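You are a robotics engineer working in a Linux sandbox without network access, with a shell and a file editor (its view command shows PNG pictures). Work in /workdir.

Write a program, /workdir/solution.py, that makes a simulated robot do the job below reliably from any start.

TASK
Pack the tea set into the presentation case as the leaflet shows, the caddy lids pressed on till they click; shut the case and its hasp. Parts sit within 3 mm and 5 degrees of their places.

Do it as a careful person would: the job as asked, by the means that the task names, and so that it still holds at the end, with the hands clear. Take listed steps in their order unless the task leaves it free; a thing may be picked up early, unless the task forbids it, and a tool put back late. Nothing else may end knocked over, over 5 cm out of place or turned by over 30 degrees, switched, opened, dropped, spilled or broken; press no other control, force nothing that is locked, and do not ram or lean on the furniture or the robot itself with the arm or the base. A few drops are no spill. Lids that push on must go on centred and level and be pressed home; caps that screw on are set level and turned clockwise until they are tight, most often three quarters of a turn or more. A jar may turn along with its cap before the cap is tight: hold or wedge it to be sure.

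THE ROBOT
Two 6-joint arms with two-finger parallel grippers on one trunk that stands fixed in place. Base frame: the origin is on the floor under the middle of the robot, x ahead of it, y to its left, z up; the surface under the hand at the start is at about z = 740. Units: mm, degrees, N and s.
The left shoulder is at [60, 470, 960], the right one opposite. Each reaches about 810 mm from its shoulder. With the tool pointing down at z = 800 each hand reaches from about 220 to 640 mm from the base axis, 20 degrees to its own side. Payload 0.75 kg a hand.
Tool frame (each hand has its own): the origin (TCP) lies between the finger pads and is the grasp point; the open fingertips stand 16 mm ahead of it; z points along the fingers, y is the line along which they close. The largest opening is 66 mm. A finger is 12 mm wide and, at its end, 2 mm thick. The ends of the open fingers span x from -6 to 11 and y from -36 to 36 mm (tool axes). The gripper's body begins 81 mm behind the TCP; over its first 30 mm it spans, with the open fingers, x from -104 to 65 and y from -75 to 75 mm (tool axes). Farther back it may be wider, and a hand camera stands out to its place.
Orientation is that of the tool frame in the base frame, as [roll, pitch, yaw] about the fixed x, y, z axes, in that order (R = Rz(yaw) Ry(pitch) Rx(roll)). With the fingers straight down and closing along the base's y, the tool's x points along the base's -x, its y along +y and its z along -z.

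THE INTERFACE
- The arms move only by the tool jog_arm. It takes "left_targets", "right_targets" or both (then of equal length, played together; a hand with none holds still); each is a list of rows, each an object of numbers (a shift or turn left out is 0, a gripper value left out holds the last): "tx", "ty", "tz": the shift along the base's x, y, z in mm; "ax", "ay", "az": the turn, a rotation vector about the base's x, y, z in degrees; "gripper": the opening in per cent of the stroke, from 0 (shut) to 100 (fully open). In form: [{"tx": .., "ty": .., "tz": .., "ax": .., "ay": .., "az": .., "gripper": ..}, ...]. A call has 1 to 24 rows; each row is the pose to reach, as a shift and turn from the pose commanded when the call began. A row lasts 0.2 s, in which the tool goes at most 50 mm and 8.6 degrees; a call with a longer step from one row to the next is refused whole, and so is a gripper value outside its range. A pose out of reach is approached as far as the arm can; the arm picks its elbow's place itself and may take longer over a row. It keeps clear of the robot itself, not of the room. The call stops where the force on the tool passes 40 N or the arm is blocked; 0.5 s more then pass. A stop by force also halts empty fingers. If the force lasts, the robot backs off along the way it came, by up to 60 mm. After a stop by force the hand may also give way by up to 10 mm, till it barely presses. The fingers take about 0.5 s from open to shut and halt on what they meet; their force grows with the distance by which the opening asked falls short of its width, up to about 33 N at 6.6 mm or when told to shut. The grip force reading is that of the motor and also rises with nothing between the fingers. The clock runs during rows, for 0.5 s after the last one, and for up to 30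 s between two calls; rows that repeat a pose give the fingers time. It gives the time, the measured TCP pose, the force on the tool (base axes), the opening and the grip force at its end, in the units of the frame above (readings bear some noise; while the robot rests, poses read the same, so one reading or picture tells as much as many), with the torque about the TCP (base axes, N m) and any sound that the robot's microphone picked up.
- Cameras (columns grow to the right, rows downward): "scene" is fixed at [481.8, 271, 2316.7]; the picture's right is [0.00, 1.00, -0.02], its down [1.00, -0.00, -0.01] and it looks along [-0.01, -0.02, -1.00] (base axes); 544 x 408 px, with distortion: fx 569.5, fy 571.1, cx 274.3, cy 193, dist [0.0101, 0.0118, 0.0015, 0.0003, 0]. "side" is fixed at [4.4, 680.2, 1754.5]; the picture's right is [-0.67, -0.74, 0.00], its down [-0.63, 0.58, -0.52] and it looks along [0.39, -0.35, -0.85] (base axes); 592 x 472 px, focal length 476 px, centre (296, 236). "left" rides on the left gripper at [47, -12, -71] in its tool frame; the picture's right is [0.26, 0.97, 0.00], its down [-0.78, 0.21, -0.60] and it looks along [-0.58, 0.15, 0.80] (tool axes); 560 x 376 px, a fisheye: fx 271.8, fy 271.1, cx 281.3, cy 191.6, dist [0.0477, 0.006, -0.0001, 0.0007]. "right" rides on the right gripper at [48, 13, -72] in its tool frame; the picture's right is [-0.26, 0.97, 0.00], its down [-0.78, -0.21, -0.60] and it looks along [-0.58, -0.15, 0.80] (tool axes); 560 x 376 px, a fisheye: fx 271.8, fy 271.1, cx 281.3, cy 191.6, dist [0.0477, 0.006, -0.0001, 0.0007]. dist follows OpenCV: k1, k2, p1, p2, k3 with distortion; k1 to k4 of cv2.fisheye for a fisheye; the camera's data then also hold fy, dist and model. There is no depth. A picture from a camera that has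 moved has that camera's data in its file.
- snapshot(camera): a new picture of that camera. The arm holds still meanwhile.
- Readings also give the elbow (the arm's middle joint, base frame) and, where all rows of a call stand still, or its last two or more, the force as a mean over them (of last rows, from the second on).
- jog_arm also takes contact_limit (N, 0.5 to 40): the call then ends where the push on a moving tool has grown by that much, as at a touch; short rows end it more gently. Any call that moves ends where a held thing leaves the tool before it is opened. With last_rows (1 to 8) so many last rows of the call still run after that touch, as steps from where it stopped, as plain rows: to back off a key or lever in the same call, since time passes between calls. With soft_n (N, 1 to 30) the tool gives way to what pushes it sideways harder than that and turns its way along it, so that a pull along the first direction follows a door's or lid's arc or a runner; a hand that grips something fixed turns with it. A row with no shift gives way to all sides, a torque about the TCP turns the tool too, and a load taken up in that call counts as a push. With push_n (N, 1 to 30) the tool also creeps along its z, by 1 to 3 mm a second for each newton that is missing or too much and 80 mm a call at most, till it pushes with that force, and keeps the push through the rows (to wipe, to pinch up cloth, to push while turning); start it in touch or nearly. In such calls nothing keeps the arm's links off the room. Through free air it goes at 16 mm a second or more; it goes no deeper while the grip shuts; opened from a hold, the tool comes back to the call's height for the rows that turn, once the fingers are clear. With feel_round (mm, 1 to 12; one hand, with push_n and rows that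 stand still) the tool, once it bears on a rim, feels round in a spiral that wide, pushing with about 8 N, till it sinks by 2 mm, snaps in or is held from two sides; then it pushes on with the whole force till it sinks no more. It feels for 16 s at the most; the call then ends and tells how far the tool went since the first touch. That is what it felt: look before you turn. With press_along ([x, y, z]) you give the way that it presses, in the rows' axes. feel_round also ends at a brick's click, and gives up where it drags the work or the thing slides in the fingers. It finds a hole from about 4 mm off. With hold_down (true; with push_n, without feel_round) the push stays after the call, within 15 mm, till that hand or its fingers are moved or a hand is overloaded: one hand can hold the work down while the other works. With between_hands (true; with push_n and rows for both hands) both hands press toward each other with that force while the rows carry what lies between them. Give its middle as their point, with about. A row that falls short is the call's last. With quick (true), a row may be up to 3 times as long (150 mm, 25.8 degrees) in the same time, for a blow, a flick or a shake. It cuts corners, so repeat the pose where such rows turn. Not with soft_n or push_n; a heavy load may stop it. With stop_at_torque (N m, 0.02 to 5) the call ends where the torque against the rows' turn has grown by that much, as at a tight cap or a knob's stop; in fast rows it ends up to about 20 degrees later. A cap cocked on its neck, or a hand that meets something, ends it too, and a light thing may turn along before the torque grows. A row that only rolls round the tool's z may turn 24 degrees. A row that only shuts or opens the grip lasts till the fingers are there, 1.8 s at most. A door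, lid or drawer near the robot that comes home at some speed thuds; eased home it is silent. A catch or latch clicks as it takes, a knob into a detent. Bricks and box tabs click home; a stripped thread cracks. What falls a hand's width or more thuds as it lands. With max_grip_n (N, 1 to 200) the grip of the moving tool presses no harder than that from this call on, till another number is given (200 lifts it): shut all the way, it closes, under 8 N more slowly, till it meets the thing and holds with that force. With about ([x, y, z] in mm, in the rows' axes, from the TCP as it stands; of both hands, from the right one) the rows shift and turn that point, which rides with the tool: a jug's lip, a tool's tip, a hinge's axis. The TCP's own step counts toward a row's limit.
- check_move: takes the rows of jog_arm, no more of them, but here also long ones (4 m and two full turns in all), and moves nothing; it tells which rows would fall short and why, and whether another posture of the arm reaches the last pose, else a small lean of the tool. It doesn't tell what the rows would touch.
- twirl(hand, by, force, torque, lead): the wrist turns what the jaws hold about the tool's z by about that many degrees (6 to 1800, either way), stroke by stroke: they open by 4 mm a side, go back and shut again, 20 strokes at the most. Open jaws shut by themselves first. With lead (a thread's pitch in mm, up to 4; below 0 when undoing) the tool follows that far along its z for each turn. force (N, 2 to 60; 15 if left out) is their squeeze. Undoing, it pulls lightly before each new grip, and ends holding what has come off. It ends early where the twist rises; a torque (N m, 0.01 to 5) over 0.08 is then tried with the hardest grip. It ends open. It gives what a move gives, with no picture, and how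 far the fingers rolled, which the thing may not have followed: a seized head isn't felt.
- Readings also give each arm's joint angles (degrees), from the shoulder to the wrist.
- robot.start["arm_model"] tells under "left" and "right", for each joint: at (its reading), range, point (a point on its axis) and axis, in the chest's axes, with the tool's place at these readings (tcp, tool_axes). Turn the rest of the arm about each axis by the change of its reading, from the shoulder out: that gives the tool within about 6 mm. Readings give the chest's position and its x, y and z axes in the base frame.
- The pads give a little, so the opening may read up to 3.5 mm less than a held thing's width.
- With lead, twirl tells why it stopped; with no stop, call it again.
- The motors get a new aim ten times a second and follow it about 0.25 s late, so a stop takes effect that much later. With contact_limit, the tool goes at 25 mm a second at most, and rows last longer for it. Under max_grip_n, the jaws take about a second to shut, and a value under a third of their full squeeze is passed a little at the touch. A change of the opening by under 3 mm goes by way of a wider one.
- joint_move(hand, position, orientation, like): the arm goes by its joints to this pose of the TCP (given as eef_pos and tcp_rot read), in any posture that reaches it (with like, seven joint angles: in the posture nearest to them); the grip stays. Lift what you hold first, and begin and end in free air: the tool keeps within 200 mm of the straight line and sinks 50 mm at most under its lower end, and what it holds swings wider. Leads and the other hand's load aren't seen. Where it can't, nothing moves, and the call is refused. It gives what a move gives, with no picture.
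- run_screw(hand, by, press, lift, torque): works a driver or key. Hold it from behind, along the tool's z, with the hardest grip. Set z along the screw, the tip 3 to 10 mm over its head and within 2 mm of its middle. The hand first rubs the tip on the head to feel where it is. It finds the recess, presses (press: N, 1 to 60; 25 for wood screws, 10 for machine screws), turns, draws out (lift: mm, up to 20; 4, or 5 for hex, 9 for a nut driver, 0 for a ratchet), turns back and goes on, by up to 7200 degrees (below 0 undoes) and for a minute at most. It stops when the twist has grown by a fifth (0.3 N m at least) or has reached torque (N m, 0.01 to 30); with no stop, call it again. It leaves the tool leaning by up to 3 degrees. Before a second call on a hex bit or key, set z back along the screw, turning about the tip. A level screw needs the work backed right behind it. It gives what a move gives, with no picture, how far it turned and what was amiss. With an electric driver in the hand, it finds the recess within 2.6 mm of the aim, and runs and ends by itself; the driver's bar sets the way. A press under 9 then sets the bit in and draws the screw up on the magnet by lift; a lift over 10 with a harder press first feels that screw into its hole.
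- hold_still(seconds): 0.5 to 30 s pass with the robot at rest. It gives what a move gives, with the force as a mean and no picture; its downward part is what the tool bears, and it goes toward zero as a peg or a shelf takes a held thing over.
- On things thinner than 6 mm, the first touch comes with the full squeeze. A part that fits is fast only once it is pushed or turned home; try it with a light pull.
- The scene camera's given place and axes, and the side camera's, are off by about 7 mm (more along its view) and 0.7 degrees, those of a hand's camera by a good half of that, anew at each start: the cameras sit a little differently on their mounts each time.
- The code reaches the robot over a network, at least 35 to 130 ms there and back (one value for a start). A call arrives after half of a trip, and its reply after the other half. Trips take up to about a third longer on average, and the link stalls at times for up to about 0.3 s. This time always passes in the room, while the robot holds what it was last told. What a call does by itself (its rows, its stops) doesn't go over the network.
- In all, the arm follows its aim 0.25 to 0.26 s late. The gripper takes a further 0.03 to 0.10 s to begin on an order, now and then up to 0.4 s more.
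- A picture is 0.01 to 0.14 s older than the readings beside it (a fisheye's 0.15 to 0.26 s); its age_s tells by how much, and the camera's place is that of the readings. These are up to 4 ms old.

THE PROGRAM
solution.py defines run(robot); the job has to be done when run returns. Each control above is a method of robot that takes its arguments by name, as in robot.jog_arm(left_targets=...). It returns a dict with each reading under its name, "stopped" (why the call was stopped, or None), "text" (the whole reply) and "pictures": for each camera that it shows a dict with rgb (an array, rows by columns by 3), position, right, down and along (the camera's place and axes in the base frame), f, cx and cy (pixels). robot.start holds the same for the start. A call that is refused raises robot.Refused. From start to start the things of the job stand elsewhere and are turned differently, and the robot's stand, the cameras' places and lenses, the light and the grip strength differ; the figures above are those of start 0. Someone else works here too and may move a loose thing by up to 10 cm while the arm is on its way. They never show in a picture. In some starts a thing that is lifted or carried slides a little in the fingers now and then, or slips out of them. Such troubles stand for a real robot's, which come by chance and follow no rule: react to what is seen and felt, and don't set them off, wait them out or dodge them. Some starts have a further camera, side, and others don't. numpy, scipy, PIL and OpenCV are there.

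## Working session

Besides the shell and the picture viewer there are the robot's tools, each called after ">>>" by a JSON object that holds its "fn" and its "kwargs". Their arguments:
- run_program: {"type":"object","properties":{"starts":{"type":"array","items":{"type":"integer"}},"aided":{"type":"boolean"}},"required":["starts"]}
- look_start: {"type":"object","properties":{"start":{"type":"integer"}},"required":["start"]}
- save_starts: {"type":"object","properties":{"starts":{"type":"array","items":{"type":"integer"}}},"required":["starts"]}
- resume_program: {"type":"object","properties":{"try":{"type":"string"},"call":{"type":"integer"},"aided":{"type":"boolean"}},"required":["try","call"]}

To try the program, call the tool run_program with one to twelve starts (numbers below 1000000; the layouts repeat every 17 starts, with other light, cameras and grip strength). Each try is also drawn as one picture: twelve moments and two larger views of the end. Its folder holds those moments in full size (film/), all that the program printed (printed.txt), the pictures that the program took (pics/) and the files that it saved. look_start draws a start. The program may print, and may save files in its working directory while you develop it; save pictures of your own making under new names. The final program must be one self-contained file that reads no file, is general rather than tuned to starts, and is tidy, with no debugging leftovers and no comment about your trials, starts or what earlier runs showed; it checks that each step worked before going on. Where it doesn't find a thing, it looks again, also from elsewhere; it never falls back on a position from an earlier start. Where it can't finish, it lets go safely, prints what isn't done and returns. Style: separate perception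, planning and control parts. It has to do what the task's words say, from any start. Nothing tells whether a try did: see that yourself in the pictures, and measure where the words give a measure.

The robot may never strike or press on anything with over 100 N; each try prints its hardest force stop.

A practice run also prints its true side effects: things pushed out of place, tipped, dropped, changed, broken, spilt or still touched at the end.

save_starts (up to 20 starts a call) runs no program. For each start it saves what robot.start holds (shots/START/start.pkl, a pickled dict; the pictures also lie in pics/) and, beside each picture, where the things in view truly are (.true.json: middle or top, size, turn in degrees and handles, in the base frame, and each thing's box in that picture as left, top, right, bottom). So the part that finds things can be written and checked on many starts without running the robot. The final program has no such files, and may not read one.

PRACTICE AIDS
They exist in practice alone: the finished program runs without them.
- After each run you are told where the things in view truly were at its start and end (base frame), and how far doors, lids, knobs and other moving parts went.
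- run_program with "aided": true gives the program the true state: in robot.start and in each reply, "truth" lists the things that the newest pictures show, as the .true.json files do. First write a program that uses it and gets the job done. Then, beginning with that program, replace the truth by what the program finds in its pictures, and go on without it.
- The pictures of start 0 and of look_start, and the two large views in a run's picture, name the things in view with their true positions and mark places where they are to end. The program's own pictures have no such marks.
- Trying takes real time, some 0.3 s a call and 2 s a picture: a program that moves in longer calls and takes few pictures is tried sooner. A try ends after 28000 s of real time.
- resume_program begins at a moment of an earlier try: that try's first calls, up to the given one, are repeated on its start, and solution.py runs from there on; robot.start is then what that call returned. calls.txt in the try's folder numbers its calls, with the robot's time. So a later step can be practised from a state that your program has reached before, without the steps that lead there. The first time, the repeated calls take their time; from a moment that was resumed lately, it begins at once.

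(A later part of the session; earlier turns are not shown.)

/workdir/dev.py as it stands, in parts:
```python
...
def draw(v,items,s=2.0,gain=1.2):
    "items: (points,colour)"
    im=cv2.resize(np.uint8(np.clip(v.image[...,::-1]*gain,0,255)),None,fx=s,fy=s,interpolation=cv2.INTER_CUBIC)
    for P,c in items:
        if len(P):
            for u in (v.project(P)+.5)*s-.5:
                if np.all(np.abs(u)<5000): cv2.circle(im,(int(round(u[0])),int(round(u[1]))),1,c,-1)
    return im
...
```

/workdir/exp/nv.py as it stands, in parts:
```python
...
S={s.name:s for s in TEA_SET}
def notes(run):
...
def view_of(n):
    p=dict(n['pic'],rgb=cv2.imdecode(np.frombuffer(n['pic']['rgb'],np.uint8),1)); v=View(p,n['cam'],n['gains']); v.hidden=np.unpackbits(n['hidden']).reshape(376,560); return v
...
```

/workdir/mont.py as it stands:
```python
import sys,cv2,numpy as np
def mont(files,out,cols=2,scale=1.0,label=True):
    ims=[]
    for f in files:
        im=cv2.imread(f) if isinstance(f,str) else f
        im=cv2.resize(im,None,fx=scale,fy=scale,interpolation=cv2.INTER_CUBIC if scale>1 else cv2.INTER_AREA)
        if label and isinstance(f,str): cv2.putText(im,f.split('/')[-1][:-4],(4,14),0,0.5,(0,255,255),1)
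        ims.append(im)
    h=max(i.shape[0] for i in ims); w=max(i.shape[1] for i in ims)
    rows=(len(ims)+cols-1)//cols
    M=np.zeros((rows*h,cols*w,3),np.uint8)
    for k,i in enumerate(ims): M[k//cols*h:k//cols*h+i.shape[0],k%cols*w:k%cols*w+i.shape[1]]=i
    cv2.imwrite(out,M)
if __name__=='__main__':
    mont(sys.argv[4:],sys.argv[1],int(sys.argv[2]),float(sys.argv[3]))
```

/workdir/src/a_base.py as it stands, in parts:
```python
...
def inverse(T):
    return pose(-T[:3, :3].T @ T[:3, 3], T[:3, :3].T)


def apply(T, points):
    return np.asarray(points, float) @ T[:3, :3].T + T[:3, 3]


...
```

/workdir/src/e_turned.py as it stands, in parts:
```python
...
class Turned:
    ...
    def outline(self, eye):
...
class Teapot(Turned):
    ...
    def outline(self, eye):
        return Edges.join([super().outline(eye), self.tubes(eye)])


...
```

```bash
cd /workdir && cat src/j_find.py src/e_shapes.py
```

```text
# ======================================================================
# Perception: finding the parts in several views
# ======================================================================

SHAPES_OF_MATERIAL = [((BROWN,), 0.5, (SAUCER,)), ((RED, RUST), 0.01, (RED_CADDY, RED_LID)),
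                      ((GREEN, OLIVE), 0.01, (GREEN_CADDY, GREEN_LID)),
                      ((GREY, DARK), 0.5, (CUP, TEAPOT, PITCHER, INFUSER, SIEVE, POT_LID))]
SURE = 0.7
SLIDING = spread(2, 2, 0.02, 0.01, 0.01, 0.01)
LYING_FLAT, LYING_TILTED = spread(8, 8, 0.05, 0.02, 0.02, 10), spread(8, 8, 2, 6, 6, 10)


class Footprints:
    """What some views show just above the ground, in the cells of a grid."""
    cell = 3.0

    def __init__(self, world, views, low, high):
        self.world, self.views = world, views
        grid = np.stack(np.meshgrid(*(np.arange(a, b, self.cell) for a, b in zip(low, high)), [0.0], indexing='ij'), -1)
        self.shape, self.points = grid.shape[:2], grid.reshape(-1, 3)
        self.points[:, 2] = world.ground(self.points) + 7.0
        self.open = world.in_work_area(self.points)
        self.pixels = [view.project(self.points) for view in views]
        self.labels = np.array([sample(view.labels, uv, DARK, cv2.INTER_NEAREST) for view, uv in zip(views, self.pixels)])
        distances = np.array([np.linalg.norm(self.points - view.eye, axis=1) for view in views])
        self.weights = np.float32(np.clip(330.0 / distances, 0, 1) ** 2 * (distances < 520.0))
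        for view, weights in zip(views, self.weights):
            weights *= view.shows(self.points) & ~world.behind_case(view.eye, self.points, 4.0)
        self.inside_case = world.over_case(self.points, 4.0)
        clutter = np.uint8(~self.open | ~self.bare() & (self.weights.sum(0) > 0)).reshape(self.shape)
        wide = cv2.morphologyEx(np.pad(clutter, 40, 'edge'), cv2.MORPH_OPEN, cv2.getStructuringElement(cv2.MORPH_ELLIPSE, (39, 39)))
        self.open &= wide[40:-40, 40:-40].ravel() == 0
        for part in world.parts:
            self.explain(part)

    def explain(self, part):
        """Leaves out the pixels that show this part."""
        for view, pixels, weights in zip(self.views, self.pixels, self.weights):
            mask = np.zeros_like(view.hidden)
            for hull in part.hulls():
                paint_hull(mask, view, hull)
            if mask.any():
                weights *= sample(grown(mask, 2), pixels, 0, cv2.INTER_NEAREST) == 0

    def share(self, kinds, cells=slice(None)):
        return np.sum(self.weights[:, cells] * among(self.labels[:, cells], kinds), 0)

    def bare(self):
        share = np.where(self.inside_case, self.share((LINING, BAMBOO, NAVY, BOARD, DARK)), self.share((TABLE, BOARD, BAMBOO)))
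        return share > 0.3 * self.weights.sum(0)

    def spots(self):
        """Gives the middles of unexplained patches, the widest first, each with the shapes that its colours allow."""
        while True:
            total = self.weights.sum(0)
            taken = np.uint8(self.open & (total > 0.2) & ~self.bare()).reshape(self.shape)
            width = cv2.distanceTransform(np.pad(taken, 1), cv2.DIST_L2, 5)[1:-1, 1:-1] * self.cell
            if width.max() < 8.5:
                return
            spot = self.points[cv2.GaussianBlur(width, (0, 0), 1.0).argmax()]
            away = np.linalg.norm((self.points - spot)[:, :2], axis=1)
            near = (away < 25.0) & (taken.ravel() > 0)
            self.open &= away > max(width.max(), 15.0)
            yield spot, [shape for kinds, least, shapes in SHAPES_OF_MATERIAL for shape in shapes
                         if self.share(kinds, near).sum() > least * total[near].sum()]

    def scoop(self):
        """The rough pose of the longish patch that is yellower than the boards, or None."""
        yellow = np.zeros(len(self.points))
        for view, pixels, labels, weights in zip(self.views, self.pixels, self.labels, self.weights):
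            level = np.log(sample(view.image, pixels) + 3)
            yellow += weights * (level[:, 1] - level[:, 2]) * among(labels, (BOARD, BAMBOO, LINING))
        yellow = yellow / (self.weights.sum(0) + 1e-3) + 0.07 * (self.points[:, 2] < TABLE_Z + 10.0)
        yellow = np.float32(np.clip(yellow - 0.33, 0, 0.12) / 0.12 * (self.open & ~self.inside_case)).reshape(self.shape)
        offsets = self.cell * np.moveaxis(np.indices((49, 49)) - 24.0, 0, -1)
        best = (0.35, None)
        for yaw in range(0, 180, 5):
            beyond = np.max(np.abs(offsets @ turn_z(yaw)[:2, :2]) - vec(SCOOP.half_length, SCOOP.radius), -1)
            inner, outer = beyond < 0, (beyond > 3) & (beyond < 12)
            merit = cv2.filter2D(yellow, -1, np.float32(inner / inner.sum() - outer / outer.sum()),
                                 borderType=cv2.BORDER_CONSTANT)
            if merit.max() > best[0]:
                best = (merit.max(), pose(self.points[merit.argmax()] - 7.0 * UP, turn_z(yaw)))
        return best[1]


def best_sights(world, views, spot, count, but=()):
    """The views that show the spot best, each with the pixels in which something may hide it."""
    around = spot + 25.0 * np.vstack([np.eye(3), -np.eye(3)[:2], 2 * UP])
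    merits = [np.mean(view.shows(around) & ~world.behind_case(view.eye, around)) ** 2 * view.scale_at(spot)
              for view in views]
    return [(views[i], world.hidden_at(views[i], spot + 10.0 * UP, but))
            for i in np.argsort(merits)[::-1][:count] if merits[i] > 0.55 * max(merits)]


def resting_poses(world, shape, spot):
    """Ways in which the shape may rest with its middle over the spot, each with the information that it holds."""
    ring = Edges.circle(spot, 30.0, ANY_CHANGE, 24)
    levels = world.ground(ring.point)

    def over_spot(R):
        return pose(spot - R @ shape.middle, R)

    for level in np.unique(levels):
        for tilt in shape.tilts:
            for yaw in range(0, 360, 30) if tilt % 180 else [0]:
                T = over_spot(turn_z(yaw) @ turn([0, tilt, 0]))
                points = apply(T, shape.body)
                lowest = points[:, 2].min(where=points[:, 0] > min(world.middle[0] - TABLE_NEAR, spot[0] - 5.0), initial=np.inf)
                yield shifted(T, UP * (level - lowest)), LYING_TILTED if tilt % 180 else LYING_FLAT
    if np.ptp(levels):
        downhill = unit((levels.mean() - levels) @ ring.outward)
        for tilt in (12, 25):
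            yield world.dropped(shape, over_spot(turn(np.cross(UP, downhill) * tilt))), LYING_TILTED


def scoop_rests(world, T):
    """Ways in which the scoop may rest about the pose T: level, or with one end on something higher."""
    level = pose(T[:3, 3], turn_z(heading(T[:3, 0])))
    poses = [world.dropped(SCOOP, level @ pose(R=turn([0, pitch, 0]))) for pitch in np.arange(-12, 12.1, 0.5)]
    lowest = min(poses, key=lambda T: T[2, 3])
    prior = LYING_FLAT if lowest[2, 2] > 0.9999 else spread(8, 8, 0.3, 0.5, 0.5, 10)
    return [(shifted(lowest, lowest[:3, 1] * side), prior) for side in (0.0, 2.5, -2.5)]


def evidence(view, hidden, edges, uv, normals):
    """How well the picture bears out each edge sample at the pixels uv (up to 1), and whether it can tell."""
    seen = sample(hidden, uv, 1, cv2.INTER_NEAREST) == 0
    step = normals * max(1.5, 1.8 * view.scale_at(edges.point.mean(0)))
    inner, outer = np.log(sample(view.image, np.stack([uv - step, uv + step])) + 10)
    sharp = np.clip(strength(outer - inner, edges.change) / 0.3, -0.5, 1.0)
    within = np.maximum(view.holds(uv - step, edges.inside), sharp * (edges.inside >= MIRROR))
    bounds = np.maximum(within - view.holds(uv + step, edges.inside), np.where(view.lenient(edges, uv), 0.7 * sharp, -1.0))
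    return seen * np.where(edges.inside > 0, bounds, sharp), seen


def contrast(shape, T, sights, shifts):
    """For each shift of the shape, roughly the share of its edges that the pictures have."""
    gain, count = np.zeros(len(shifts)), 8.0
    middle = apply(T, shape.middle)
    for view, hidden in sights:
        edges = shape.outline(apply(inverse(T), view.eye))[::2].placed(T)
        if len(edges):
            uv, normals = view.trace(edges)
            uv = uv + (view.project(middle + shifts) - view.project(middle))[:, None]
            gains, seen = evidence(view, hidden, edges, uv, normals)
            gain, count = gain + gains.sum(1), count + seen.sum(1)
    return gain / count


def aim_teapot(T, sights):
    """The teapot's pose, turned about its axis till its spout and its handle lie on those in the pictures."""
    def merit(T):
        total = 0.0
        for view, hidden in sights:
            edges = TEAPOT.tubes(apply(inverse(T), view.eye)).placed(T)
            if len(edges):
                gains, seen = evidence(view, hidden, edges, *view.trace(edges))
                total += gains.sum() - 0.3 * seen.sum()
        return total

    return max((T @ pose(R=turn_z(angle)) for angle in np.arange(0.0, 360.0, 2.5)), key=merit)


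def merit_of(shape, T, sights):
    """The share of the shape's edges that the pictures have, where each view may be a little off."""
    fits = [refine(shape.outline, [sight], T, SLIDING, (3, 2)) for sight in sights]
    return sum(fit.agreeing for fit in fits) / (sum(fit.visible for fit in fits) + 10.0)


def best_rest(shape, starts, sights):
    """The part that results from the most promising of some (pose, information) to start from."""
    def fitted(shape, T, prior):
        reaches = (7, 5, 4, 3, 2) if sights[0][0].scale_at(T[:3, 3]) > 1.3 else (4, 3, 2)
        T = refine(shape.outline, sights, T, prior, reaches).T
        return Part(shape, T, merit_of(shape, T, sights) + 0.04 * (T[2, 2] > 0.999)), prior

    part, prior = max((fitted(shape.core, *start) for start in starts), key=lambda fit: fit[0].merit)
    return fitted(shape, aim_teapot(part.T, sights), prior)[0] if shape is TEAPOT else part


def identify(world, sights, spot, shapes):
    """For each shape that may lie at the spot, the part that best explains the views."""
    slant = np.mean([(view.eye - spot) / (view.eye - spot)[2] for view, _ in sights], 0) - UP
    grid = cube_grid(45.0, 2.5)
    grid = grid[grid[:, 2] == 0]
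    parts, best_rough = {}, 0.0
    for upright in (True, False):
        guesses = {shape: [] for shape in shapes}
        for shape in shapes:
            reach = slant * 0.45 * shape.height
            along = np.clip(grid @ reach / (reach @ reach + 1e-6), -1, 1)
            shifts = grid[np.linalg.norm(grid - along[:, None] * reach, axis=1) < 13.0]
            for T, prior in resting_poses(world, shape, spot + 0.9 * reach):
                if upright == (T[2, 2] > 0.999):
                    merits = contrast(shape.core, T, sights[:3], shifts)
                    guesses[shape].append((merits.max(), shifted(T, shifts[merits.argmax()]), prior))
                    best_rough = max(best_rough, merits.max())
        for shape in shapes:
            starts = [guess[1:] for guess in sorted(guesses[shape], key=lambda guess: -guess[0])[:4]
                      if guess[0] > max(best_rough - 0.22, 0.2)]
            if starts:
                part = best_rest(shape, starts, sights)
                parts[shape] = max(part, parts.get(shape, part), key=lambda part: part.merit)
        if any(part.merit > SURE + 0.06 for part in parts.values()):
            break
    return parts


def find_parts(world, views, low, high):
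    """The parts that the set still lacks, as far as the views show them between two corners; and the spots in doubt."""
    footprints = Footprints(world, views, low, high)
    missing, spots = world.missing(), []
    for spot, shapes in footprints.spots():
        parts = identify(world, best_sights(world, views, spot, 4), spot, [shape for shape in shapes if shape in missing])
        spots.append((spot, parts))
        best = max(parts.values(), key=lambda part: part.merit, default=None)
        if best and best.merit > 0.45:
            footprints.explain(best)
    merits = np.array([[parts[shape].merit if shape in parts else 0.0 for shape in missing] for _, parts in spots])
    found, doubtful = [], dict(enumerate(spot for spot, _ in spots))
    for i, k in zip(*linear_sum_assignment(merits.reshape(len(spots), len(missing)), maximize=True)):
        if merits[i, k] > 0.45:
            part = spots[i][1][missing[k]]
            found.append(part)
            if part.merit > max([SURE] + [other.merit + 0.04 for other in spots[i][1].values() if other is not part]):
                del doubtful[i]
    T = footprints.scoop() if SCOOP in missing else None
    if T is not None:
        found.append(best_rest(SCOOP, scoop_rests(world, T), best_sights(world, views, T[:3, 3], 3)))
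    return found, [doubtful[i] for i in sorted(doubtful, key=lambda i: -merits[i].max(initial=0.0))]

# ======================================================================
# Shapes: the case, the boards and the hand
# ======================================================================

TABLE_Z, TABLE_NEAR = 740.0, 210.0  # the table's height; how far its near edge lies before the middle of the boards
BOARD_HALF, BOARD_THICK = vec(165.0, 130.0), 8.0

# The case's frame lies on the table under its middle: x from the teapot to the caddies, y toward the hinge.
CASE_HALF, CASE_INNER, CASE_TOP, INSERT_TOP = vec(163.0, 103.0), vec(155.8, 95.8), 44.0, 39.8
WELLS = {'teapot': (-89.0, 51.8, 31.6, 31.0), 'pitcher': (12.2, 51.8, 27.5, 28.0),
         'red caddy': (73.2, 51.8, 22.2, 28.0), 'green caddy': (125.3, 51.8, 22.2, 28.0),
         'saucer 1': (-111.0, -25.3, 29.4, 8.0), 'saucer 2': (-37.0, -25.3, 29.4, 8.0),
         'saucer 3': (37.0, -25.3, 29.4, 8.0), 'saucer 4': (111.0, -25.3, 29.4, 8.0)}
TEAPOT_SLOT, TEAPOT_SLOT_HALF = (-149.0, -33.0), 8.3
SCOOP_SLOT_HALF, SCOOP_SLOT, SCOOP_SLOT_DEPTH = 56.4, (-92.0, -63.0), 6.0
HINGE, LID_OPEN, LID_DEPTH, LID_HOLLOW = vec(0.0, 106.0, 45.0), 100.0, 45.0, 35.0
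HASP_HINGE, HASP_LENGTH, HASP_HALF = vec(0.0, -105.5, 61.5), 40.0, 13.0


def box_points(low, high, steps=1):
    """Corners of a box, with further points along its edges."""
    t = np.linspace(0, 1, steps + 1)
    grid = np.stack(np.meshgrid(t, t, t, indexing='ij'), -1).reshape(-1, 3)
    return low + grid[np.sum((grid == 0) | (grid == 1), 1) >= 2] * (np.asarray(high) - low)


def box_distance(points, low, high):
    d = np.maximum(low - points, points - high)
    return np.linalg.norm(np.maximum(d, 0.0), axis=-1) + np.minimum(d.max(-1), 0.0)


def crosses_box(T, box, eyes, points, margin=0.0):
    """For each eye and point, whether the line between them runs through the box."""
    a, b = apply(inverse(T), eyes)[..., None, :], apply(inverse(T), points)
    d = b - a + 1e-9
    first, second = (box[0] - margin - a) / d, (box[1] + margin - a) / d
    enter, leave = np.minimum(first, second).max(-1), np.maximum(first, second).min(-1)
    return (enter < leave) & (leave > 0) & (enter < 1)


CASE_BOX = (vec(-CASE_HALF[0], -CASE_HALF[1], 0.0), vec(*CASE_HALF, CASE_TOP))
LID_BOX = (vec(-CASE_HALF[0], -CASE_HALF[1], CASE_TOP), vec(*CASE_HALF, CASE_TOP + LID_DEPTH))
HASP_PLATE = HASP_HINGE + np.array([(x, y, 0.0) for x, y in (
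    (-HASP_HALF, 2.0), (HASP_HALF, 2.0), (HASP_HALF, -HASP_LENGTH), (-HASP_HALF, -HASP_LENGTH))])
HASP_BOX = (HASP_HINGE - vec(HASP_HALF, HASP_LENGTH, 5.0), HASP_HINGE + vec(HASP_HALF, 0.0, 3.0))


def case_distance(points):
    hollow = box_distance(points, vec(*-CASE_INNER, INSERT_TOP), vec(*CASE_INNER, 200.0))
    return np.maximum(box_distance(points, *CASE_BOX), -hollow)


def lid_distance(points):
    hollow = box_distance(points, vec(*-CASE_INNER, -200.0), vec(*CASE_INNER, CASE_TOP + LID_HOLLOW))
    return np.minimum(np.maximum(box_distance(points, *LID_BOX), -hollow), box_distance(points, *HASP_BOX))


def board_distance(points):
    return box_distance(points, vec(*-BOARD_HALF, -20.0), vec(*BOARD_HALF, BOARD_THICK))


def lid_pose(angle):
    """Takes points of the shut lid, in the case's frame, to their places with the lid open by that angle."""
    return turned_about(pose(), HINGE, turn([-angle, 0.0, 0.0]))


def hasp_pose(lid_angle, angle):
    """The same for points of the hasp, which sticks out at an angle of 0 and is shut at 90."""
    return lid_pose(lid_angle) @ turned_about(pose(), HASP_HINGE, turn([angle, 0.0, 0.0]))


def case_outline(eye):
    """The edges of the case's lower half that show from the eye."""
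    pieces = []

    def line(a, b, outward, change, count):
        pieces.append(Edges.line(a, b, outward, change, count))

    for axis in (0, 1):
        for sign in (1, -1):
            n = np.eye(3)[axis] * sign
            half = np.eye(3)[1 - axis] * (CASE_INNER[1 - axis] - 6)
            inner, outer = n * CASE_INNER[axis], n * CASE_HALF[axis]
            lining = inner + UP * (INSERT_TOP if eye @ n < CASE_INNER[axis] else CASE_TOP)
            line(lining - half, lining + half, n, -YELLOWER, 24)
            if axis == 0 or sign < 0:
                outline = outer + UP * (CASE_TOP if eye @ n < CASE_HALF[axis] else 0.0)
                line(outline - half, outline + half, n, -BLUER, 24)
    for name, (x, y, radius, depth) in WELLS.items():
        centre = vec(x, y, INSERT_TOP)
        rim = Edges.circle(centre, radius, BRIGHTER, 28)
        whole = (np.abs(rim.outward[:, 1]) > 0.35) | (name != 'teapot')
        facing = np.sum((eye - rim.point) * rim.outward, 1) < 0
        pieces.append(rim[whole & (facing | (depth > 12))])
    y = WELLS['teapot'][1]
    for x, inward in zip(TEAPOT_SLOT, (1, -1)):
        line(vec(x, y - 5, INSERT_TOP), vec(x, y + 5, INSERT_TOP), vec(-inward, 0, 0), BRIGHTER, 3)
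        for sign in (1, -1):
            a = vec(x + 2 * inward, y + sign * TEAPOT_SLOT_HALF, INSERT_TOP)
            line(a, a + vec(20 * inward, 0, 0), vec(0, sign, 0), BRIGHTER, 4)
    return Edges.join(pieces)


def slab_outline(eye, half_size, height, change):
    pieces = []
    for axis in (0, 1):
        for sign in (1, -1):
            n = np.eye(3)[axis] * sign
            half = np.eye(3)[1 - axis] * (half_size[1 - axis] - 4)
            middle = n * half_size[axis] + UP * (height if eye @ n < half_size[axis] else 0.0)
            pieces.append(Edges.line(middle - half, middle + half, n, change, 30))
    return Edges.join(pieces)


def shut_case_outline(eye):
    return slab_outline(eye, CASE_HALF, CASE_TOP + LID_DEPTH, -BLUER)


def board_outline(eye):
    return slab_outline(eye, BOARD_HALF, BOARD_THICK, -YELLOWER)


# Corners of a finger as its camera sees it, in tool axes, with y counted outward from the pad's face.
FINGER_FAR_TIP, FINGER_NEAR_TIP, FINGER_OUTER_TIP = vec(-1.2, 0.05, 15.9), vec(6.1, 0.1, 15.9), vec(8.6, 2.35, 15.9)
FINGER_FAR_ROOT, FINGER_OUTER_ROOT = vec(-19.3, 5.0, -35.0), vec(14.8, 15.0, -14.0)
FINGER_SILHOUETTE = np.array([FINGER_FAR_TIP, FINGER_NEAR_TIP, FINGER_OUTER_TIP, (16.0, 17.5, -20.0),
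                              (16.0, 34.0, -24.0), (20.0, 42.0, -36.0), (20.0, 60.0, -70.0),
                              (0.0, 60.0, -110.0), (-40.0, 0.0, -110.0), (-30.0, 2.0, -62.0), FINGER_FAR_ROOT])

# Sections of a finger (z, least and most x, inner and outer y), and boxes of the hand's body.
FINGER_SECTIONS = np.array([(16, -1.2, 8.6, 0, 2.4), (8, -4.5, 10, 0.3, 5), (0, -7.5, 11, 0.5, 8), (-10, -12, 13.5, 1, 12),
                            (-21, -17.5, 16, 2, 16), (-33, -24, 19, 3, 20), (-46, -31, 22, 4, 25), (-64, -23, 17, 4, 25)])
HAND_BOXES = [((-22, -77, -97), (18, 77, -74), 7), ((-120, -24, -138), (-66, 24, -95), 2),
              ((18, -25, -90), (60, 25, -70), 2), ((-45, -25, -135), (12, 25, -97), 1)]
HAND_BOUNDS = (-125, -80, -240), (65, 80, 20)
PAD_X = 3.0


def on_finger(points, sign, gap):
    return points * vec(1, sign, 1) + vec(0, sign * gap / 2, 0)


def finger_outline(gap):
    pieces = []
    for sign in (1, -1):
        for a, b, begin, end, outward, count in (
                (FINGER_FAR_TIP, FINGER_FAR_ROOT, 0.08, 0.9, (-1, -sign, 0), 24),
                (FINGER_FAR_TIP, FINGER_NEAR_TIP, 0.15, 0.85, (0, -sign, 1), 8),
                (FINGER_OUTER_TIP, FINGER_OUTER_ROOT, 0.06, 1.2, (1, sign, 0), 20)):
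            a, b = on_finger(a, sign, gap), on_finger(b, sign, gap)
            pieces.append(Edges.line(a + begin * (b - a), a + end * (b - a), outward, BRIGHTER, count))
    return Edges.join(pieces)


def hand_balls(gap):
    """Points on the hand with the room (mm) that each needs."""
    finger = np.array([(x, y, z, 0.06 * (16 - z)) for z, low, high, inner, outer in FINGER_SECTIONS
                       for x, y in ((low, inner), (high, inner), (low, outer), (high, outer))])
    balls = [np.c_[on_finger(finger[:, :3], sign, gap), finger[:, 3]] for sign in (1, -1)]
    for low, high, steps in HAND_BOXES:
        balls.append([(x, y, z, 7.0) for x in np.linspace(low[0], high[0], 2 + (steps == 2))
                      for y in np.linspace(low[1], high[1], steps + 1) for z in (low[2], high[2])])
    return np.vstack(balls + [[(-8, 0, -150, 48), (0, 0, -200, 48)]])
```

```bash
cd /workdir && cat src/k_plan.py src/o_shut.py; cat exp/e13.py exp/e16.py exp/wrap.py; cat lg
```

```text
# ======================================================================
# Planning: room for the arm, routes and viewpoints
# ======================================================================

FULL_GAP = 66.0
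FAR = 40.0


class Trouble(Exception):
    """A step did not work out."""


class Lost(Trouble):
    """A part is no longer where it was thought to be."""

    def __init__(self, part, how):
        super().__init__('the %s %s' % (part.shape.name, how))
        self.part = part


def between(a, b, shift_step, turn_step):
    """Poses on the straight way from a to b, without a."""
    d = difference(b, a)
    count = max(1, math.ceil(max(norm(d[:3]) / shift_step, norm(d[3:]) / turn_step)))
    return [moved(a, d * i / count) for i in range(1, count + 1)]


def room_of(points, radii, solids):
    """For each row of balls, the least distance to the solids, up to FAR."""
    room = np.full(points.shape[:-1], FAR)
    radii = np.broadcast_to(radii, room.shape)
    reach = FAR + radii.max()
    low, high = points.min(1) - reach, points.max(1) + reach
    for solid in solids:
        near = np.flatnonzero(np.all((low < solid.high) & (high > solid.low), 1))
        if len(near):
            room[near] = np.minimum(room[near], solid.distance(apply(solid.to_own, points[near])) - radii[near])
    return room.min(1)


def arm_room(linkage, poses, balls, solids):
    """The room that the arm, and the balls that ride with its tool, have at each pose; far below 0 out of reach."""
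    poses = np.reshape(poses, (-1, 4, 4))
    angles, spare = linkage.solve(poses)
    room = np.full(len(poses), -1000.0)
    within = spare > 0
    if within.any():
        elbow, wrist = linkage.frames(angles[within])[:2]
        links = elbow[:, None] + np.linspace(0, 0.85, 6)[:, None] * (wrist - elbow)[:, None]
        hand = balls[:, :3] @ np.swapaxes(poses[within, :3, :3], 1, 2) + poses[within, None, :3, 3]
        room[within] = np.minimum(room_of(links, 45.0, solids), room_of(hand, balls[:, 3], solids))
    return room


def swing(linkage, a, b, pace=(34.0, 6.7)):
    """Poses from a to b, without a, as the joints turn together; they lie at most a pace (mm, degrees) apart."""
    begin, end = linkage.solve(np.array([a, b]))[0]
    shares = np.linspace(0.0, 1.0, 41)
    poses = linkage.tool(begin + shares[:, None] * (end - begin))
    steps = np.array([difference(second, first) for first, second in zip(poses, poses[1:])])
    paces = np.max([np.linalg.norm(steps[:, :3], axis=1) / pace[0], np.linalg.norm(steps[:, 3:], axis=1) / pace[1],
                    np.full(40, np.abs(end - begin).max() / 40 / 8.0) + 1e-6], 0)
    total = np.r_[0.0, np.cumsum(paces)]
    shares = np.interp(np.linspace(0.0, total[-1], math.ceil(total[-1]) + 1)[1:], total, shares)
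    return list(linkage.tool(begin + shares[:, None] * (end - begin)))


def raised(linkage, T, level, pull):
    """The pose lifted to the level and drawn toward the shoulder, by more where it would be out of reach."""
    inward = -bearing(linkage.azimuth(T[:3, 3]))
    for more in range(0, 200, 15):
        via = shifted(T, UP * max(level - T[2, 3], 0.0) + inward * (pull + more))
        if linkage.solve(via)[1] > 0.5:
            return via
    return T


def plan_route(linkage, start, goal, balls, solids, margin=12.0):
    """The lowest way between two poses that keeps the margin, or as much of it as its ends allow; or None."""
    end_room = arm_room(linkage, [start, goal], balls, solids)
    if end_room[1] < -100:
        return None
    end_room[0] = max(end_room[0], -100)
    lowest = min(start[2, 3], goal[2, 3])
    options = [(lift, pulls) for lift in (0, 20, 45, 70, 100, 140, 190, 250, 310)
               for pulls in ((0, 0), (70, 70), (0, 110), (110, 0), (160, 160))]
    for lift, pulls in sorted(options, key=lambda option: option[0] + 0.6 * sum(option[1])):
        first, second = (raised(linkage, T, lowest + lift, pull) if lift or pull else T
                         for T, pull in zip((start, goal), pulls))
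        legs = [between(start, first, 15.0, 6.0), swing(linkage, first, second, (25.0, 8.0)), between(second, goal, 15.0, 6.0)]
        poses = np.array([T for leg in legs for T in leg])
        from_ends = np.array([np.linalg.norm(poses[:, :3, 3] - T[:3, 3], axis=1) for T in (start, goal)])
        needed = np.minimum(margin, np.min(end_room[:, None] + 0.15 * from_ends, 0) - 1.0)
        room = arm_room(linkage, poses, balls, solids)
        if end_room[0] <= -100:
            room[from_ends[0] < 20.0] = FAR
        if np.all(room > np.maximum(needed, -50.0)):
            return [first] * (2 if first is not start else 0) + swing(linkage, first, second) + [second, goal] * (second is not goal)
    return None


def sight_quality(world, blank, cameras, points):
    """How well each camera pose shows each point (0 to 1); blank is a view that tells which pixels are hidden."""
    eyes = cameras[:, :3, 3]
    offsets = points - eyes[:, None]
    distance = np.linalg.norm(offsets, axis=-1)
    free = sample(blank.inset, blank.lens.project(offsets @ cameras[:, :3, :3]), 0.0)
    quality = np.clip(free * distance / blank.lens.f[0] / 35.0, 0, 1) * np.clip(330.0 / distance, 0, 1) ** 2
    quality *= np.clip((-offsets[..., 2] / distance - 0.5) / 0.2, 0, 1)
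    return quality * ~world.behind_case(eyes, points)


def viewpoints(linkage):
    """Poses of the tool from which its camera looks down at the table."""
    poses = [pose(linkage.shoulder * vec(1, 1, 0) + distance * bearing(azimuth) + height * UP,
                  tool_axes(azimuth, lean, roll))
             for distance, lean in ((240, -8), (310, 0), (380, 0), (450, 0), (520, 5), (590, 15))
             for azimuth in range(-75, 76, 10) for height in (930.0, 1000.0) for roll in (0, -55, 55)]
    return np.array([T for T in poses if T[0, 3] > 220])


def close_viewpoints(linkage, spot):
    """Poses of the tool from which its camera has a close view of the spot."""
    return np.array([pose(spot, tool_axes(linkage.azimuth(spot) + skew, lean)) @ pose(vec(25.0, 0.0, -110.0))
                     for skew in range(-120, 121, 30) for lean in (0, 20, 40, 55)])


class Closer:
    """Shuts the lid and its hasp."""

    def __init__(self, rig):
        self.rig, self.world, self.eyes = rig, rig.world, rig.eyes

    def lower_lid(self):
        rig, world = self.rig, self.world
        arm, sweep = plan_lid(rig)
        say(' lid', arm.side, 'lean %.0f %.0f' % tuple(lean_of(sweep[[0, -1]])))  #DEV
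        poses = world.case @ sweep
        rig.travel(arm, poses[0] @ pose(-35.0 * UP), HASP_OPENING)
        view = self.eyes.look(arm)
        dev_note('hasp', view, world)  #DEV
        seen = see_hasp(world, view)
        if not seen:
            raise Trouble('the hasp is not where it should be')
        angle, shift = seen
        shift += (world.case @ (hasp_pose(world.lid_angle, angle) - lid_pose(world.lid_angle)) @ np.r_[HASP_PINCH, 1.0])[:3]
        poses[:, :3, 3] += np.linspace(1.0, -0.5, len(poses)).clip(0.0)[:, None] * shift
        world.lid_touched = True
        arm.follow(poses[:1], CREEP, rest=2)
        arm.settle(poses[0], 1.5, tries=2)
        arm.set_gap(0.0, max_grip_n=GRIP_FORCE)
        say('   pinched', arm.gap, arm.miss(poses[0]))  #DEV
        if abs(arm.gap - 2 * HASP_HALF) > 5.0:
            raise Trouble('the hasp is not between the fingers')
        arm.follow(poses[1:], free=False)
        say('   led', arm.gap, difference(arm.pose, poses[-1]), arm.force)  #DEV
        dev_snap(rig, arm)  #DEV
        arm.set_gap(HASP_OPENING)
        arm.back_off()
        world.lid_angle = 0.0
        rig.get_bearings()

    def push_hasp(self):
        rig, world = self.rig, self.world
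        arm, sweep = plan_hasp(rig)
        say(' hasp', arm.side, 'lean %.0f' % lean_of(sweep[0]))  #DEV
        self.check_hasp(arm)
        if world.hasp_shut:
            return
        rig.travel(arm, world.case @ sweep[0] @ pose(-35.0 * UP), 0.0)
        arm.follow(world.case @ np.vstack([sweep, [shifted(sweep[-1], vec(0.0, 3.0, 0.0))]]), CREEP, free=False, rest=2)
        say('   pushed', difference(arm.pose, world.case @ sweep[-1]), arm.force)  #DEV
        arm.back_off()
        world.calibration.loosen('case', (3.0, 3.0, 1.0))
        self.check_hasp(arm)

    def check_hasp(self, arm):
        self.rig.travel(arm, hasp_viewpoint(self.rig, arm), FULL_GAP)
        view = self.eyes.look(arm)
        dev_note('hasp', view, self.world)  #DEV
        seen = see_hasp(self.world, view)
        if 'case' in view.astray or not seen:
            raise Trouble('the case or its hasp is not where it was')
        self.world.hasp_shut = seen[0] > 84.0

def run(robot):
    robot, job = dev_begin(robot)
    job = job or Job(robot)
    _DEV['troubles'] = 0
    recover = job.recover
    def counted(self, trouble, plain=Job.recover):
        _DEV['troubles'] += 1
        if _DEV['troubles'] > 5: raise SystemError('too many troubles')
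        return plain(self, trouble)
    Job.recover = counted
    try:
        job.work()
    except (Trouble, SystemError) as e:
        print('FAILED', e)
    checkpoint(job, 'end')
    print('calls', robot.n, 'cpu %.0f' % time.process_time(), 'case', job.world.case[:2, 3], heading(job.world.case[:3, 0]), 'missing', [s.name for s in job.world.missing()])

import os as _os
_START = int(_os.getcwd().split('start')[-1]) if 'start' in _os.getcwd() else 3
_RNG = np.random.default_rng(_START)
def _truth(robot, name, near):
    c = [t for t in robot.last.get('truth') or [] if name in t['name']]
    return min(([t['centre'], t['tilt']] for t in c), key=lambda t: norm(np.array(t[0]) - near), default=None)
def _offset():
    return _RNG.choice([0.0, 1.5, 2.5]) * bearing(_RNG.uniform(0, 360))
def trials(self, arm, target, count):
    for k in range(count):
        style = 'plain' if k % 4 == 3 else 'tilt'
        seat = self.line_up(arm, target, k); off = _offset() * (style == 'tilt')
        ok = self.enter(arm, shifted(seat, off), target, style)
        say('TRIAL', arm.load.shape.name, style, off[:2], ok, 'h %.1f' % arm.height_over(seat), 'clicked' if arm.clicked else '')
        if arm.clicked: return
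        self.world.calibration.loosen('case', (1.0, 1.0, 0.3))
        arm.follow([shifted(arm.pose, UP * (target.entry + 9.0 - arm.height_over(seat)))], CREEP, free=False)
_put = Handler.put
def put(self, arm, target):
    part = arm.load
    if target.place and part.shape in (RED_CADDY, RED_LID):
        trials(self, arm, target, 10)
        if arm.clicked:
            return self.let_go(arm, target, arm.pose)
    if target.place and part.shape in (SAUCER, SCOOP):
        k = _DEV[part.shape] = _DEV.get(part.shape, 0) + 1
        seat = self.line_up(arm, target, 0); off = _offset(); stop = stop_height(arm, target)
        ok = self.enter(arm, shifted(seat, off), target); h = arm.height_over(seat)
        self.let_go(arm, target, seat)
        say('TRIAL', part.shape.name, off[:2], ok, 'h %.1f stop %.1f' % (h, stop), bool(part.place), _truth(_DEV['robot'], 'saucer', part.middle) if part.shape is SAUCER else '')
        if k < 6: part.place = None
        return
    _put(self, arm, target)
Handler.put = put
PLACES[:] = [PLACES[5], PLACES[7]] if _START % 17 in (9, 14, 3) else [PLACES[11], PLACES[17]]
Job.shut = lambda self: None
_stock = Rig.take_stock
def take_stock(self):
    _DEV['stock'] = _DEV.get('stock', 0) + 1
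    if _DEV['stock'] > 3: raise SystemError('too many surveys')
    _stock(self)
Rig.take_stock = take_stock

class _Saver(_pickle.Pickler):
    def persistent_id(s, o):
        if isinstance(o, Recorder): return ('robot',)
        if isinstance(o, type) and globals().get(o.__name__) is o and o.__module__ == Recorder.__module__: return ('g', o.__name__)
        if isinstance(o, (Turned, Scoop)): return ('s', o.name)
        if isinstance(o, Place): return ('p', o.name)
class _Loader(_pickle.Unpickler):
    def persistent_load(s, k):
        if k[0] == 'robot': return s.robot
        if k[0] == 'g': return globals()[k[1]]
        return next(x for x in (TEA_SET if k[0] == 's' else PLACES) if x.name == k[1])
_DEV = {}
def checkpoint(job, label=''):
    robot = _DEV['robot']; n = robot.n + _DEV.get('base', 0)
    say('== checkpoint', n, label, 't', robot.last['time_s'], 'cpu %.0f' % time.process_time())
    import gzip
    for v in job.rig.eyes.blank.values(): v.image = v.raw = v.labels = None; v.inset = np.round(v.inset)
    with gzip.open('ck%d.pkl' % n, 'wb', 1) as f: _Saver(f, 4).dump(job)
def load_checkpoint(path, robot):
    import gzip
    L = _Loader(gzip.open(path, 'rb')); L.robot = robot
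    return L.load()
def dev_begin(robot):
    "gives the recorder and the resumed job, if any"
    import os, re
    robot = _DEV['robot'] = Recorder(robot); job = None
    if robot.start['time_s'] > 0:
        run, n = open('/workdir/resume.txt').read().split()
        _DEV['base'] = int(n); job = load_checkpoint('/workdir/runs/%s/ck%s.pkl' % (run, n), robot)
    return robot, job
def dev_view(kind, view, seen, was):
    robot = _DEV['robot']; d = difference(seen.T, was.T)
    say('   %s #%d %s merit %.2f d %s tilt %.1f' % (kind, robot.n, seen.shape.name, seen.merit, d, seen.tilt), {k[0]: '%d/%d' % tuple(v) for k, v in view.support.items()}, view.astray or '')
    robot.note('view', what=kind, shape=seen.shape.name, T=seen.T, was=was.T, cam=view.T, merit=seen.merit, hidden=np.packbits(view.hidden))
def dev_note(kind, view, world):
    robot = _DEV['robot']
    say('   %s #%d' % (kind, robot.n), {k[0]: '%d/%d' % tuple(v) for k, v in getattr(view, 'support', {}).items()}, getattr(view, 'astray', '') or '')
    robot.note('lidview', what=kind, cam=view.T, case=world.case, lid=world.lid_angle, hidden=np.packbits(view.hidden))
def dev_snap(rig, arm):
    side = arm.side
    picture = rig.robot.snapshot(camera=side)['pictures'][side]
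    dev_note('snap', View(picture, arm.pose @ rig.calibration.mount(side)), rig.world)
    if 'side' in _DEV.get('cams', ()): rig.robot.snapshot(camera='side')
#!/bin/bash
# lg RUN [from [to]]
grep -v "^left_\|^right_\|^chest\|^right joints\|^left joints" /workdir/runs/$1/log.txt | cut -c1-210 | sed -n "${2:-1},${3:-\$}p"
```

```bash
cd /workdir && for r in 024_start10 024_start13 024_start20 024_start4; do echo == $r; ./lg $r | grep -n -i "scoop" | head -24 | cut -c1-170; done; cat exp/nv.py
```

```text
== 024_start10
4:  stock [('cup', np.float64(0.68), array([ 659., -186.,  762.]), 64), ('scoop', np.float64(0.59), array([ 439., -314.,  753.]), 0)] unsure 1 spots 2 missing ['cup']
99:== checkpoint 146 packing the scoop t 247.8 cpu 53
100: leg scoop right risk 0.81 lean 20 tilt 0 final
101:   hover #149 scoop merit 0.75 d [ 2.9  3.6 -1.   0.  -0.   0.2] tilt 0.0 {'r': '27/30'} 
105:   held #155 scoop merit 0.71 d [-0.7 -1.7  1.2 -0.3 -0.1 -0.2] tilt 0.7 {'c': '57/64'} 
106:   held #157 scoop merit 0.72 d [-0.  -0.6 -0.2  0.6 -0.  -0.1] tilt 0.6 {'c': '57/62'} 
111:   left #163 scoop merit 0.85 d [ 1.7  0.1 -1.8  2.8 -0.7 -2.4] tilt 2.8 {'c': '116/127'} 
113:TRIAL scoop [ 0.7 -1.3] False h 5.6 stop 3.1 True 
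114:== checkpoint 163 packing the scoop t 276.1 cpu 54
115:!! trouble: no way is found to take the scoop
117:== checkpoint 167 packing the scoop t 284.8 cpu 57
118:!! trouble: no way is found to take the scoop
120:== checkpoint 168 packing the scoop t 284.8 cpu 60
121:!! trouble: no way is found to take the scoop
123:== checkpoint 169 packing the scoop t 284.8 cpu 63
124:!! trouble: no way is found to take the scoop
126:== checkpoint 170 packing the scoop t 284.8 cpu 65
127:!! trouble: no way is found to take the scoop
129:== checkpoint 171 packing the scoop t 284.8 cpu 68
130:!! trouble: no way is found to take the scoop
== 024_start13
4:  stock [('cup', np.float64(0.6), array([ 430., -179.,  765.]), 0), ('scoop', np.float64(0.57), array([ 450., -379.,  753.]), 0)] unsure 1 spots 1 missing ['cup']
105:== checkpoint 184 packing the scoop t 298.9 cpu 60
106: leg scoop right risk 0.62 lean 20 tilt 0 final
107:   hover #187 scoop merit 0.84 d [ 0.6  0.5 -0.5 -0.  -0.  -1.9] tilt 0.0 {'r': '19/20'} 
111:   held #194 scoop merit 0.57 d [ 0.2 -0.7  5.2  1.6  0.6  0.5] tilt 1.9 {'c': '66/73'} 
112:   held #196 scoop merit 0.59 d [ 0.2  1.7 -0.5 -0.8  0.9 -0.4] tilt 1.1 {'c': '61/66'} 
116:   left #202 scoop merit 0.86 d [ 2.5  0.  -1.7  0.2  2.7  0.2] tilt 2.7 {'c': '130/146'} 
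118:TRIAL scoop [-0.  0.] True h 6.6 stop 7.2 True 
119:== checkpoint 202 packing the scoop t 330.1 cpu 62
120:!! trouble: no way is found to take the scoop
122:== checkpoint 206 packing the scoop t 337.5 cpu 65
123:!! trouble: no way is found to take the scoop
125:== checkpoint 207 packing the scoop t 337.5 cpu 67
126:!! trouble: no way is found to take the scoop
128:== checkpoint 208 packing the scoop t 337.5 cpu 70
129:!! trouble: no way is found to take the scoop
131:== checkpoint 209 packing the scoop t 337.5 cpu 73
132:!! trouble: no way is found to take the scoop
== 024_start20
4:  stock [('scoop', np.float64(0.67), array([ 459., -453.,  751.]), 6)] unsure 0 spots 1 missing []
== 024_start4
4:  stock [('teapot', np.float64(0.66), array([355., 381., 773.]), 0), ('cup', np.float64(0.69), array([ 311., -163.,  759.]), 63), ('scoop', np.float64(0.67), array([ 42
"views of a run's notes: nv.py run n1 n2 ... [full] [half=..]"
from mk import *
from mont import mont
S={s.name:s for s in TEA_SET}
def notes(run):
    pic=None; out=[]; start=None
    for name,kw,o in calls_of(run,False):
        if name=='start': start=o
        if name=='snapshot': pic=(kw['camera'],o['pictures'][kw['camera']]); tr=o.get('truth')
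        if name=='note' and kw['kind']=='view': out.append(dict(kw,pic=pic[1],side=pic[0],truth=tr))
    G={}
    for side in SIDES:
        p=start['pictures'].get(side) if start.get('pictures') else None
        G[side]=white_balance(dict(p,rgb=cv2.imdecode(np.frombuffer(p['rgb'],np.uint8),1))) if p and start['time_s']==0 else np.ones(3)
    for n in out: n['gains']=n.get('gains',G[n['side']])
    return out
def view_of(n):
    p=dict(n['pic'],rgb=cv2.imdecode(np.frombuffer(n['pic']['rgb'],np.uint8),1)); v=View(p,n['cam'],n['gains']); v.hidden=np.unpackbits(n['hidden']).reshape(376,560); return v
def agree(shape,T,v,half=45,n=300,label='',reach=3):
    p=apply(T,shape.middle); e=shape.outline(apply(inverse(T),v.eye)).placed(T); m=v.match(e,reach,v.hidden); P=e.point[m.visible]; miss=m.misses(v,P)
    im=crop(v,p,half,n,(),None); _,pr=gaze(None or vars(sys.modules['sol']),v,p,half,n)
    for u,f,d in zip(pr(P),m.found,miss): cv2.circle(im,(int(u[0]*4),int(u[1]*4)),5,(0,0,255) if not f else (0,255,0) if abs(d)<.9 else (255,100,0) if d>0 else (0,220,255),-1,cv2.LINE_AA,2)
    cv2.putText(im,label,(2,12),0,.45,(255,255,255)); return im
if __name__=='__main__':
    N={n['n']:n for n in notes(sys.argv[1])}; ims=[]; full='full' in sys.argv
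    for a in sys.argv[2:]:
        if not a.isdigit(): continue
        n=N[int(a)]; v=view_of(n); sh=S[n['shape']]; lab='%s %s %.2f'%(a,n['what'],n['merit'])
        if full:
            im=draw(v,[(apply(n['T'],sh.outline(apply(inverse(n['T']),v.eye)).point),(0,0,255))],1.0); cv2.putText(im,lab,(2,12),0,.45,(255,255,255)); ims.append(im)
        else: ims.append(agree(sh,n['T'],v,max(45,sh.span+8),label=lab))
    mont(ims,'v/a.png',3 if full else 5,1)
```

```bash
cd /workdir && ./lg 024_start13 105 118; ./lg 024_start10 99 113; cat > exp/raw.py <<'E'
"raw.py run:n ... -> the pictures as they are, larger"
from nv import *
ims=[]
for a in sys.argv[1:]:
    run,n=a.split(':'); N={x['n']:x for x in notes(run)}; x=N[int(n)]; v=view_of(x); sh=S[x['shape']]
    im=draw(v,[(apply(x['T'],sh.outline(apply(inverse(x['T']),v.eye)).point),(0,0,255))],1.6); cv2.putText(im,a,(2,12),0,.45,(255,255,255)); ims.append(im)
mont(ims,'v/a.png',2,1)
E
./py exp/raw.py 024_start13:196 024_start13:202 024_start10:157 024_start10:163
```

```text
== checkpoint 184 packing the scoop t 298.9 cpu 60
 leg scoop right risk 0.62 lean 20 tilt 0 final
   hover #187 scoop merit 0.84 d [ 0.6  0.5 -0.5 -0.  -0.  -1.9] tilt 0.0 {'r': '19/20'} 
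   reached [-0.8  0.4  0.6]
   grip [ 0.5  0.3 -0.1] gap 22.9 width 25.6
   put risk 0.22
   held #194 scoop merit 0.57 d [ 0.2 -0.7  5.2  1.6  0.6  0.5] tilt 1.9 {'c': '66/73'} 
   held #196 scoop merit 0.59 d [ 0.2  1.7 -0.5 -0.8  0.9 -0.4] tilt 1.1 {'c': '61/66'} 
   way [-0.  1.  0.] [8.9 7.1]
   above [ 0.8 -0.2 -0.1] stop 7.2
   entered [-0.6 -0.1  6.6] entry 6.0 turn [-0.1  0.1  0. ]
   left #202 scoop merit 0.86 d [ 2.5  0.  -1.7  0.2  2.7  0.2] tilt 2.7 {'c': '130/146'} 
   judged [ 2.7  0.  -1.7] tilt 2.7 turned 0.2
TRIAL scoop [-0.  0.] True h 6.6 stop 7.2 True 
== checkpoint 146 packing the scoop t 247.8 cpu 53
 leg scoop right risk 0.81 lean 20 tilt 0 final
   hover #149 scoop merit 0.75 d [ 2.9  3.6 -1.   0.  -0.   0.2] tilt 0.0 {'r': '27/30'} 
   reached [ 0.2 -0.1  0.2]
   grip [-0.6  1.1 -0.4] gap 23.3 width 25.6
   put risk 0.35
   held #155 scoop merit 0.71 d [-0.7 -1.7  1.2 -0.3 -0.1 -0.2] tilt 0.7 {'c': '57/64'} 
   held #157 scoop merit 0.72 d [-0.  -0.6 -0.2  0.6 -0.  -0.1] tilt 0.6 {'c': '57/62'} 
   way [ 0. -1.  0.] [   7.2 -999.2]
   above [0.3 0.2 0.9] stop 3.1
   entered [ 2.2 -0.7  5.5] entry 6.0 turn [ 0.4 -0.1 -0.2]
   lowered [ 2.1 -0.5  5.6] aim 2.6
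   left #163 scoop merit 0.85 d [ 1.7  0.1 -1.8  2.8 -0.7 -2.4] tilt 2.8 {'c': '116/127'} 
   judged [ 1.7 -0.1 -1.8] tilt 2.8 turned 2.4
TRIAL scoop [ 0.7 -1.3] False h 5.6 stop 3.1 True 
```

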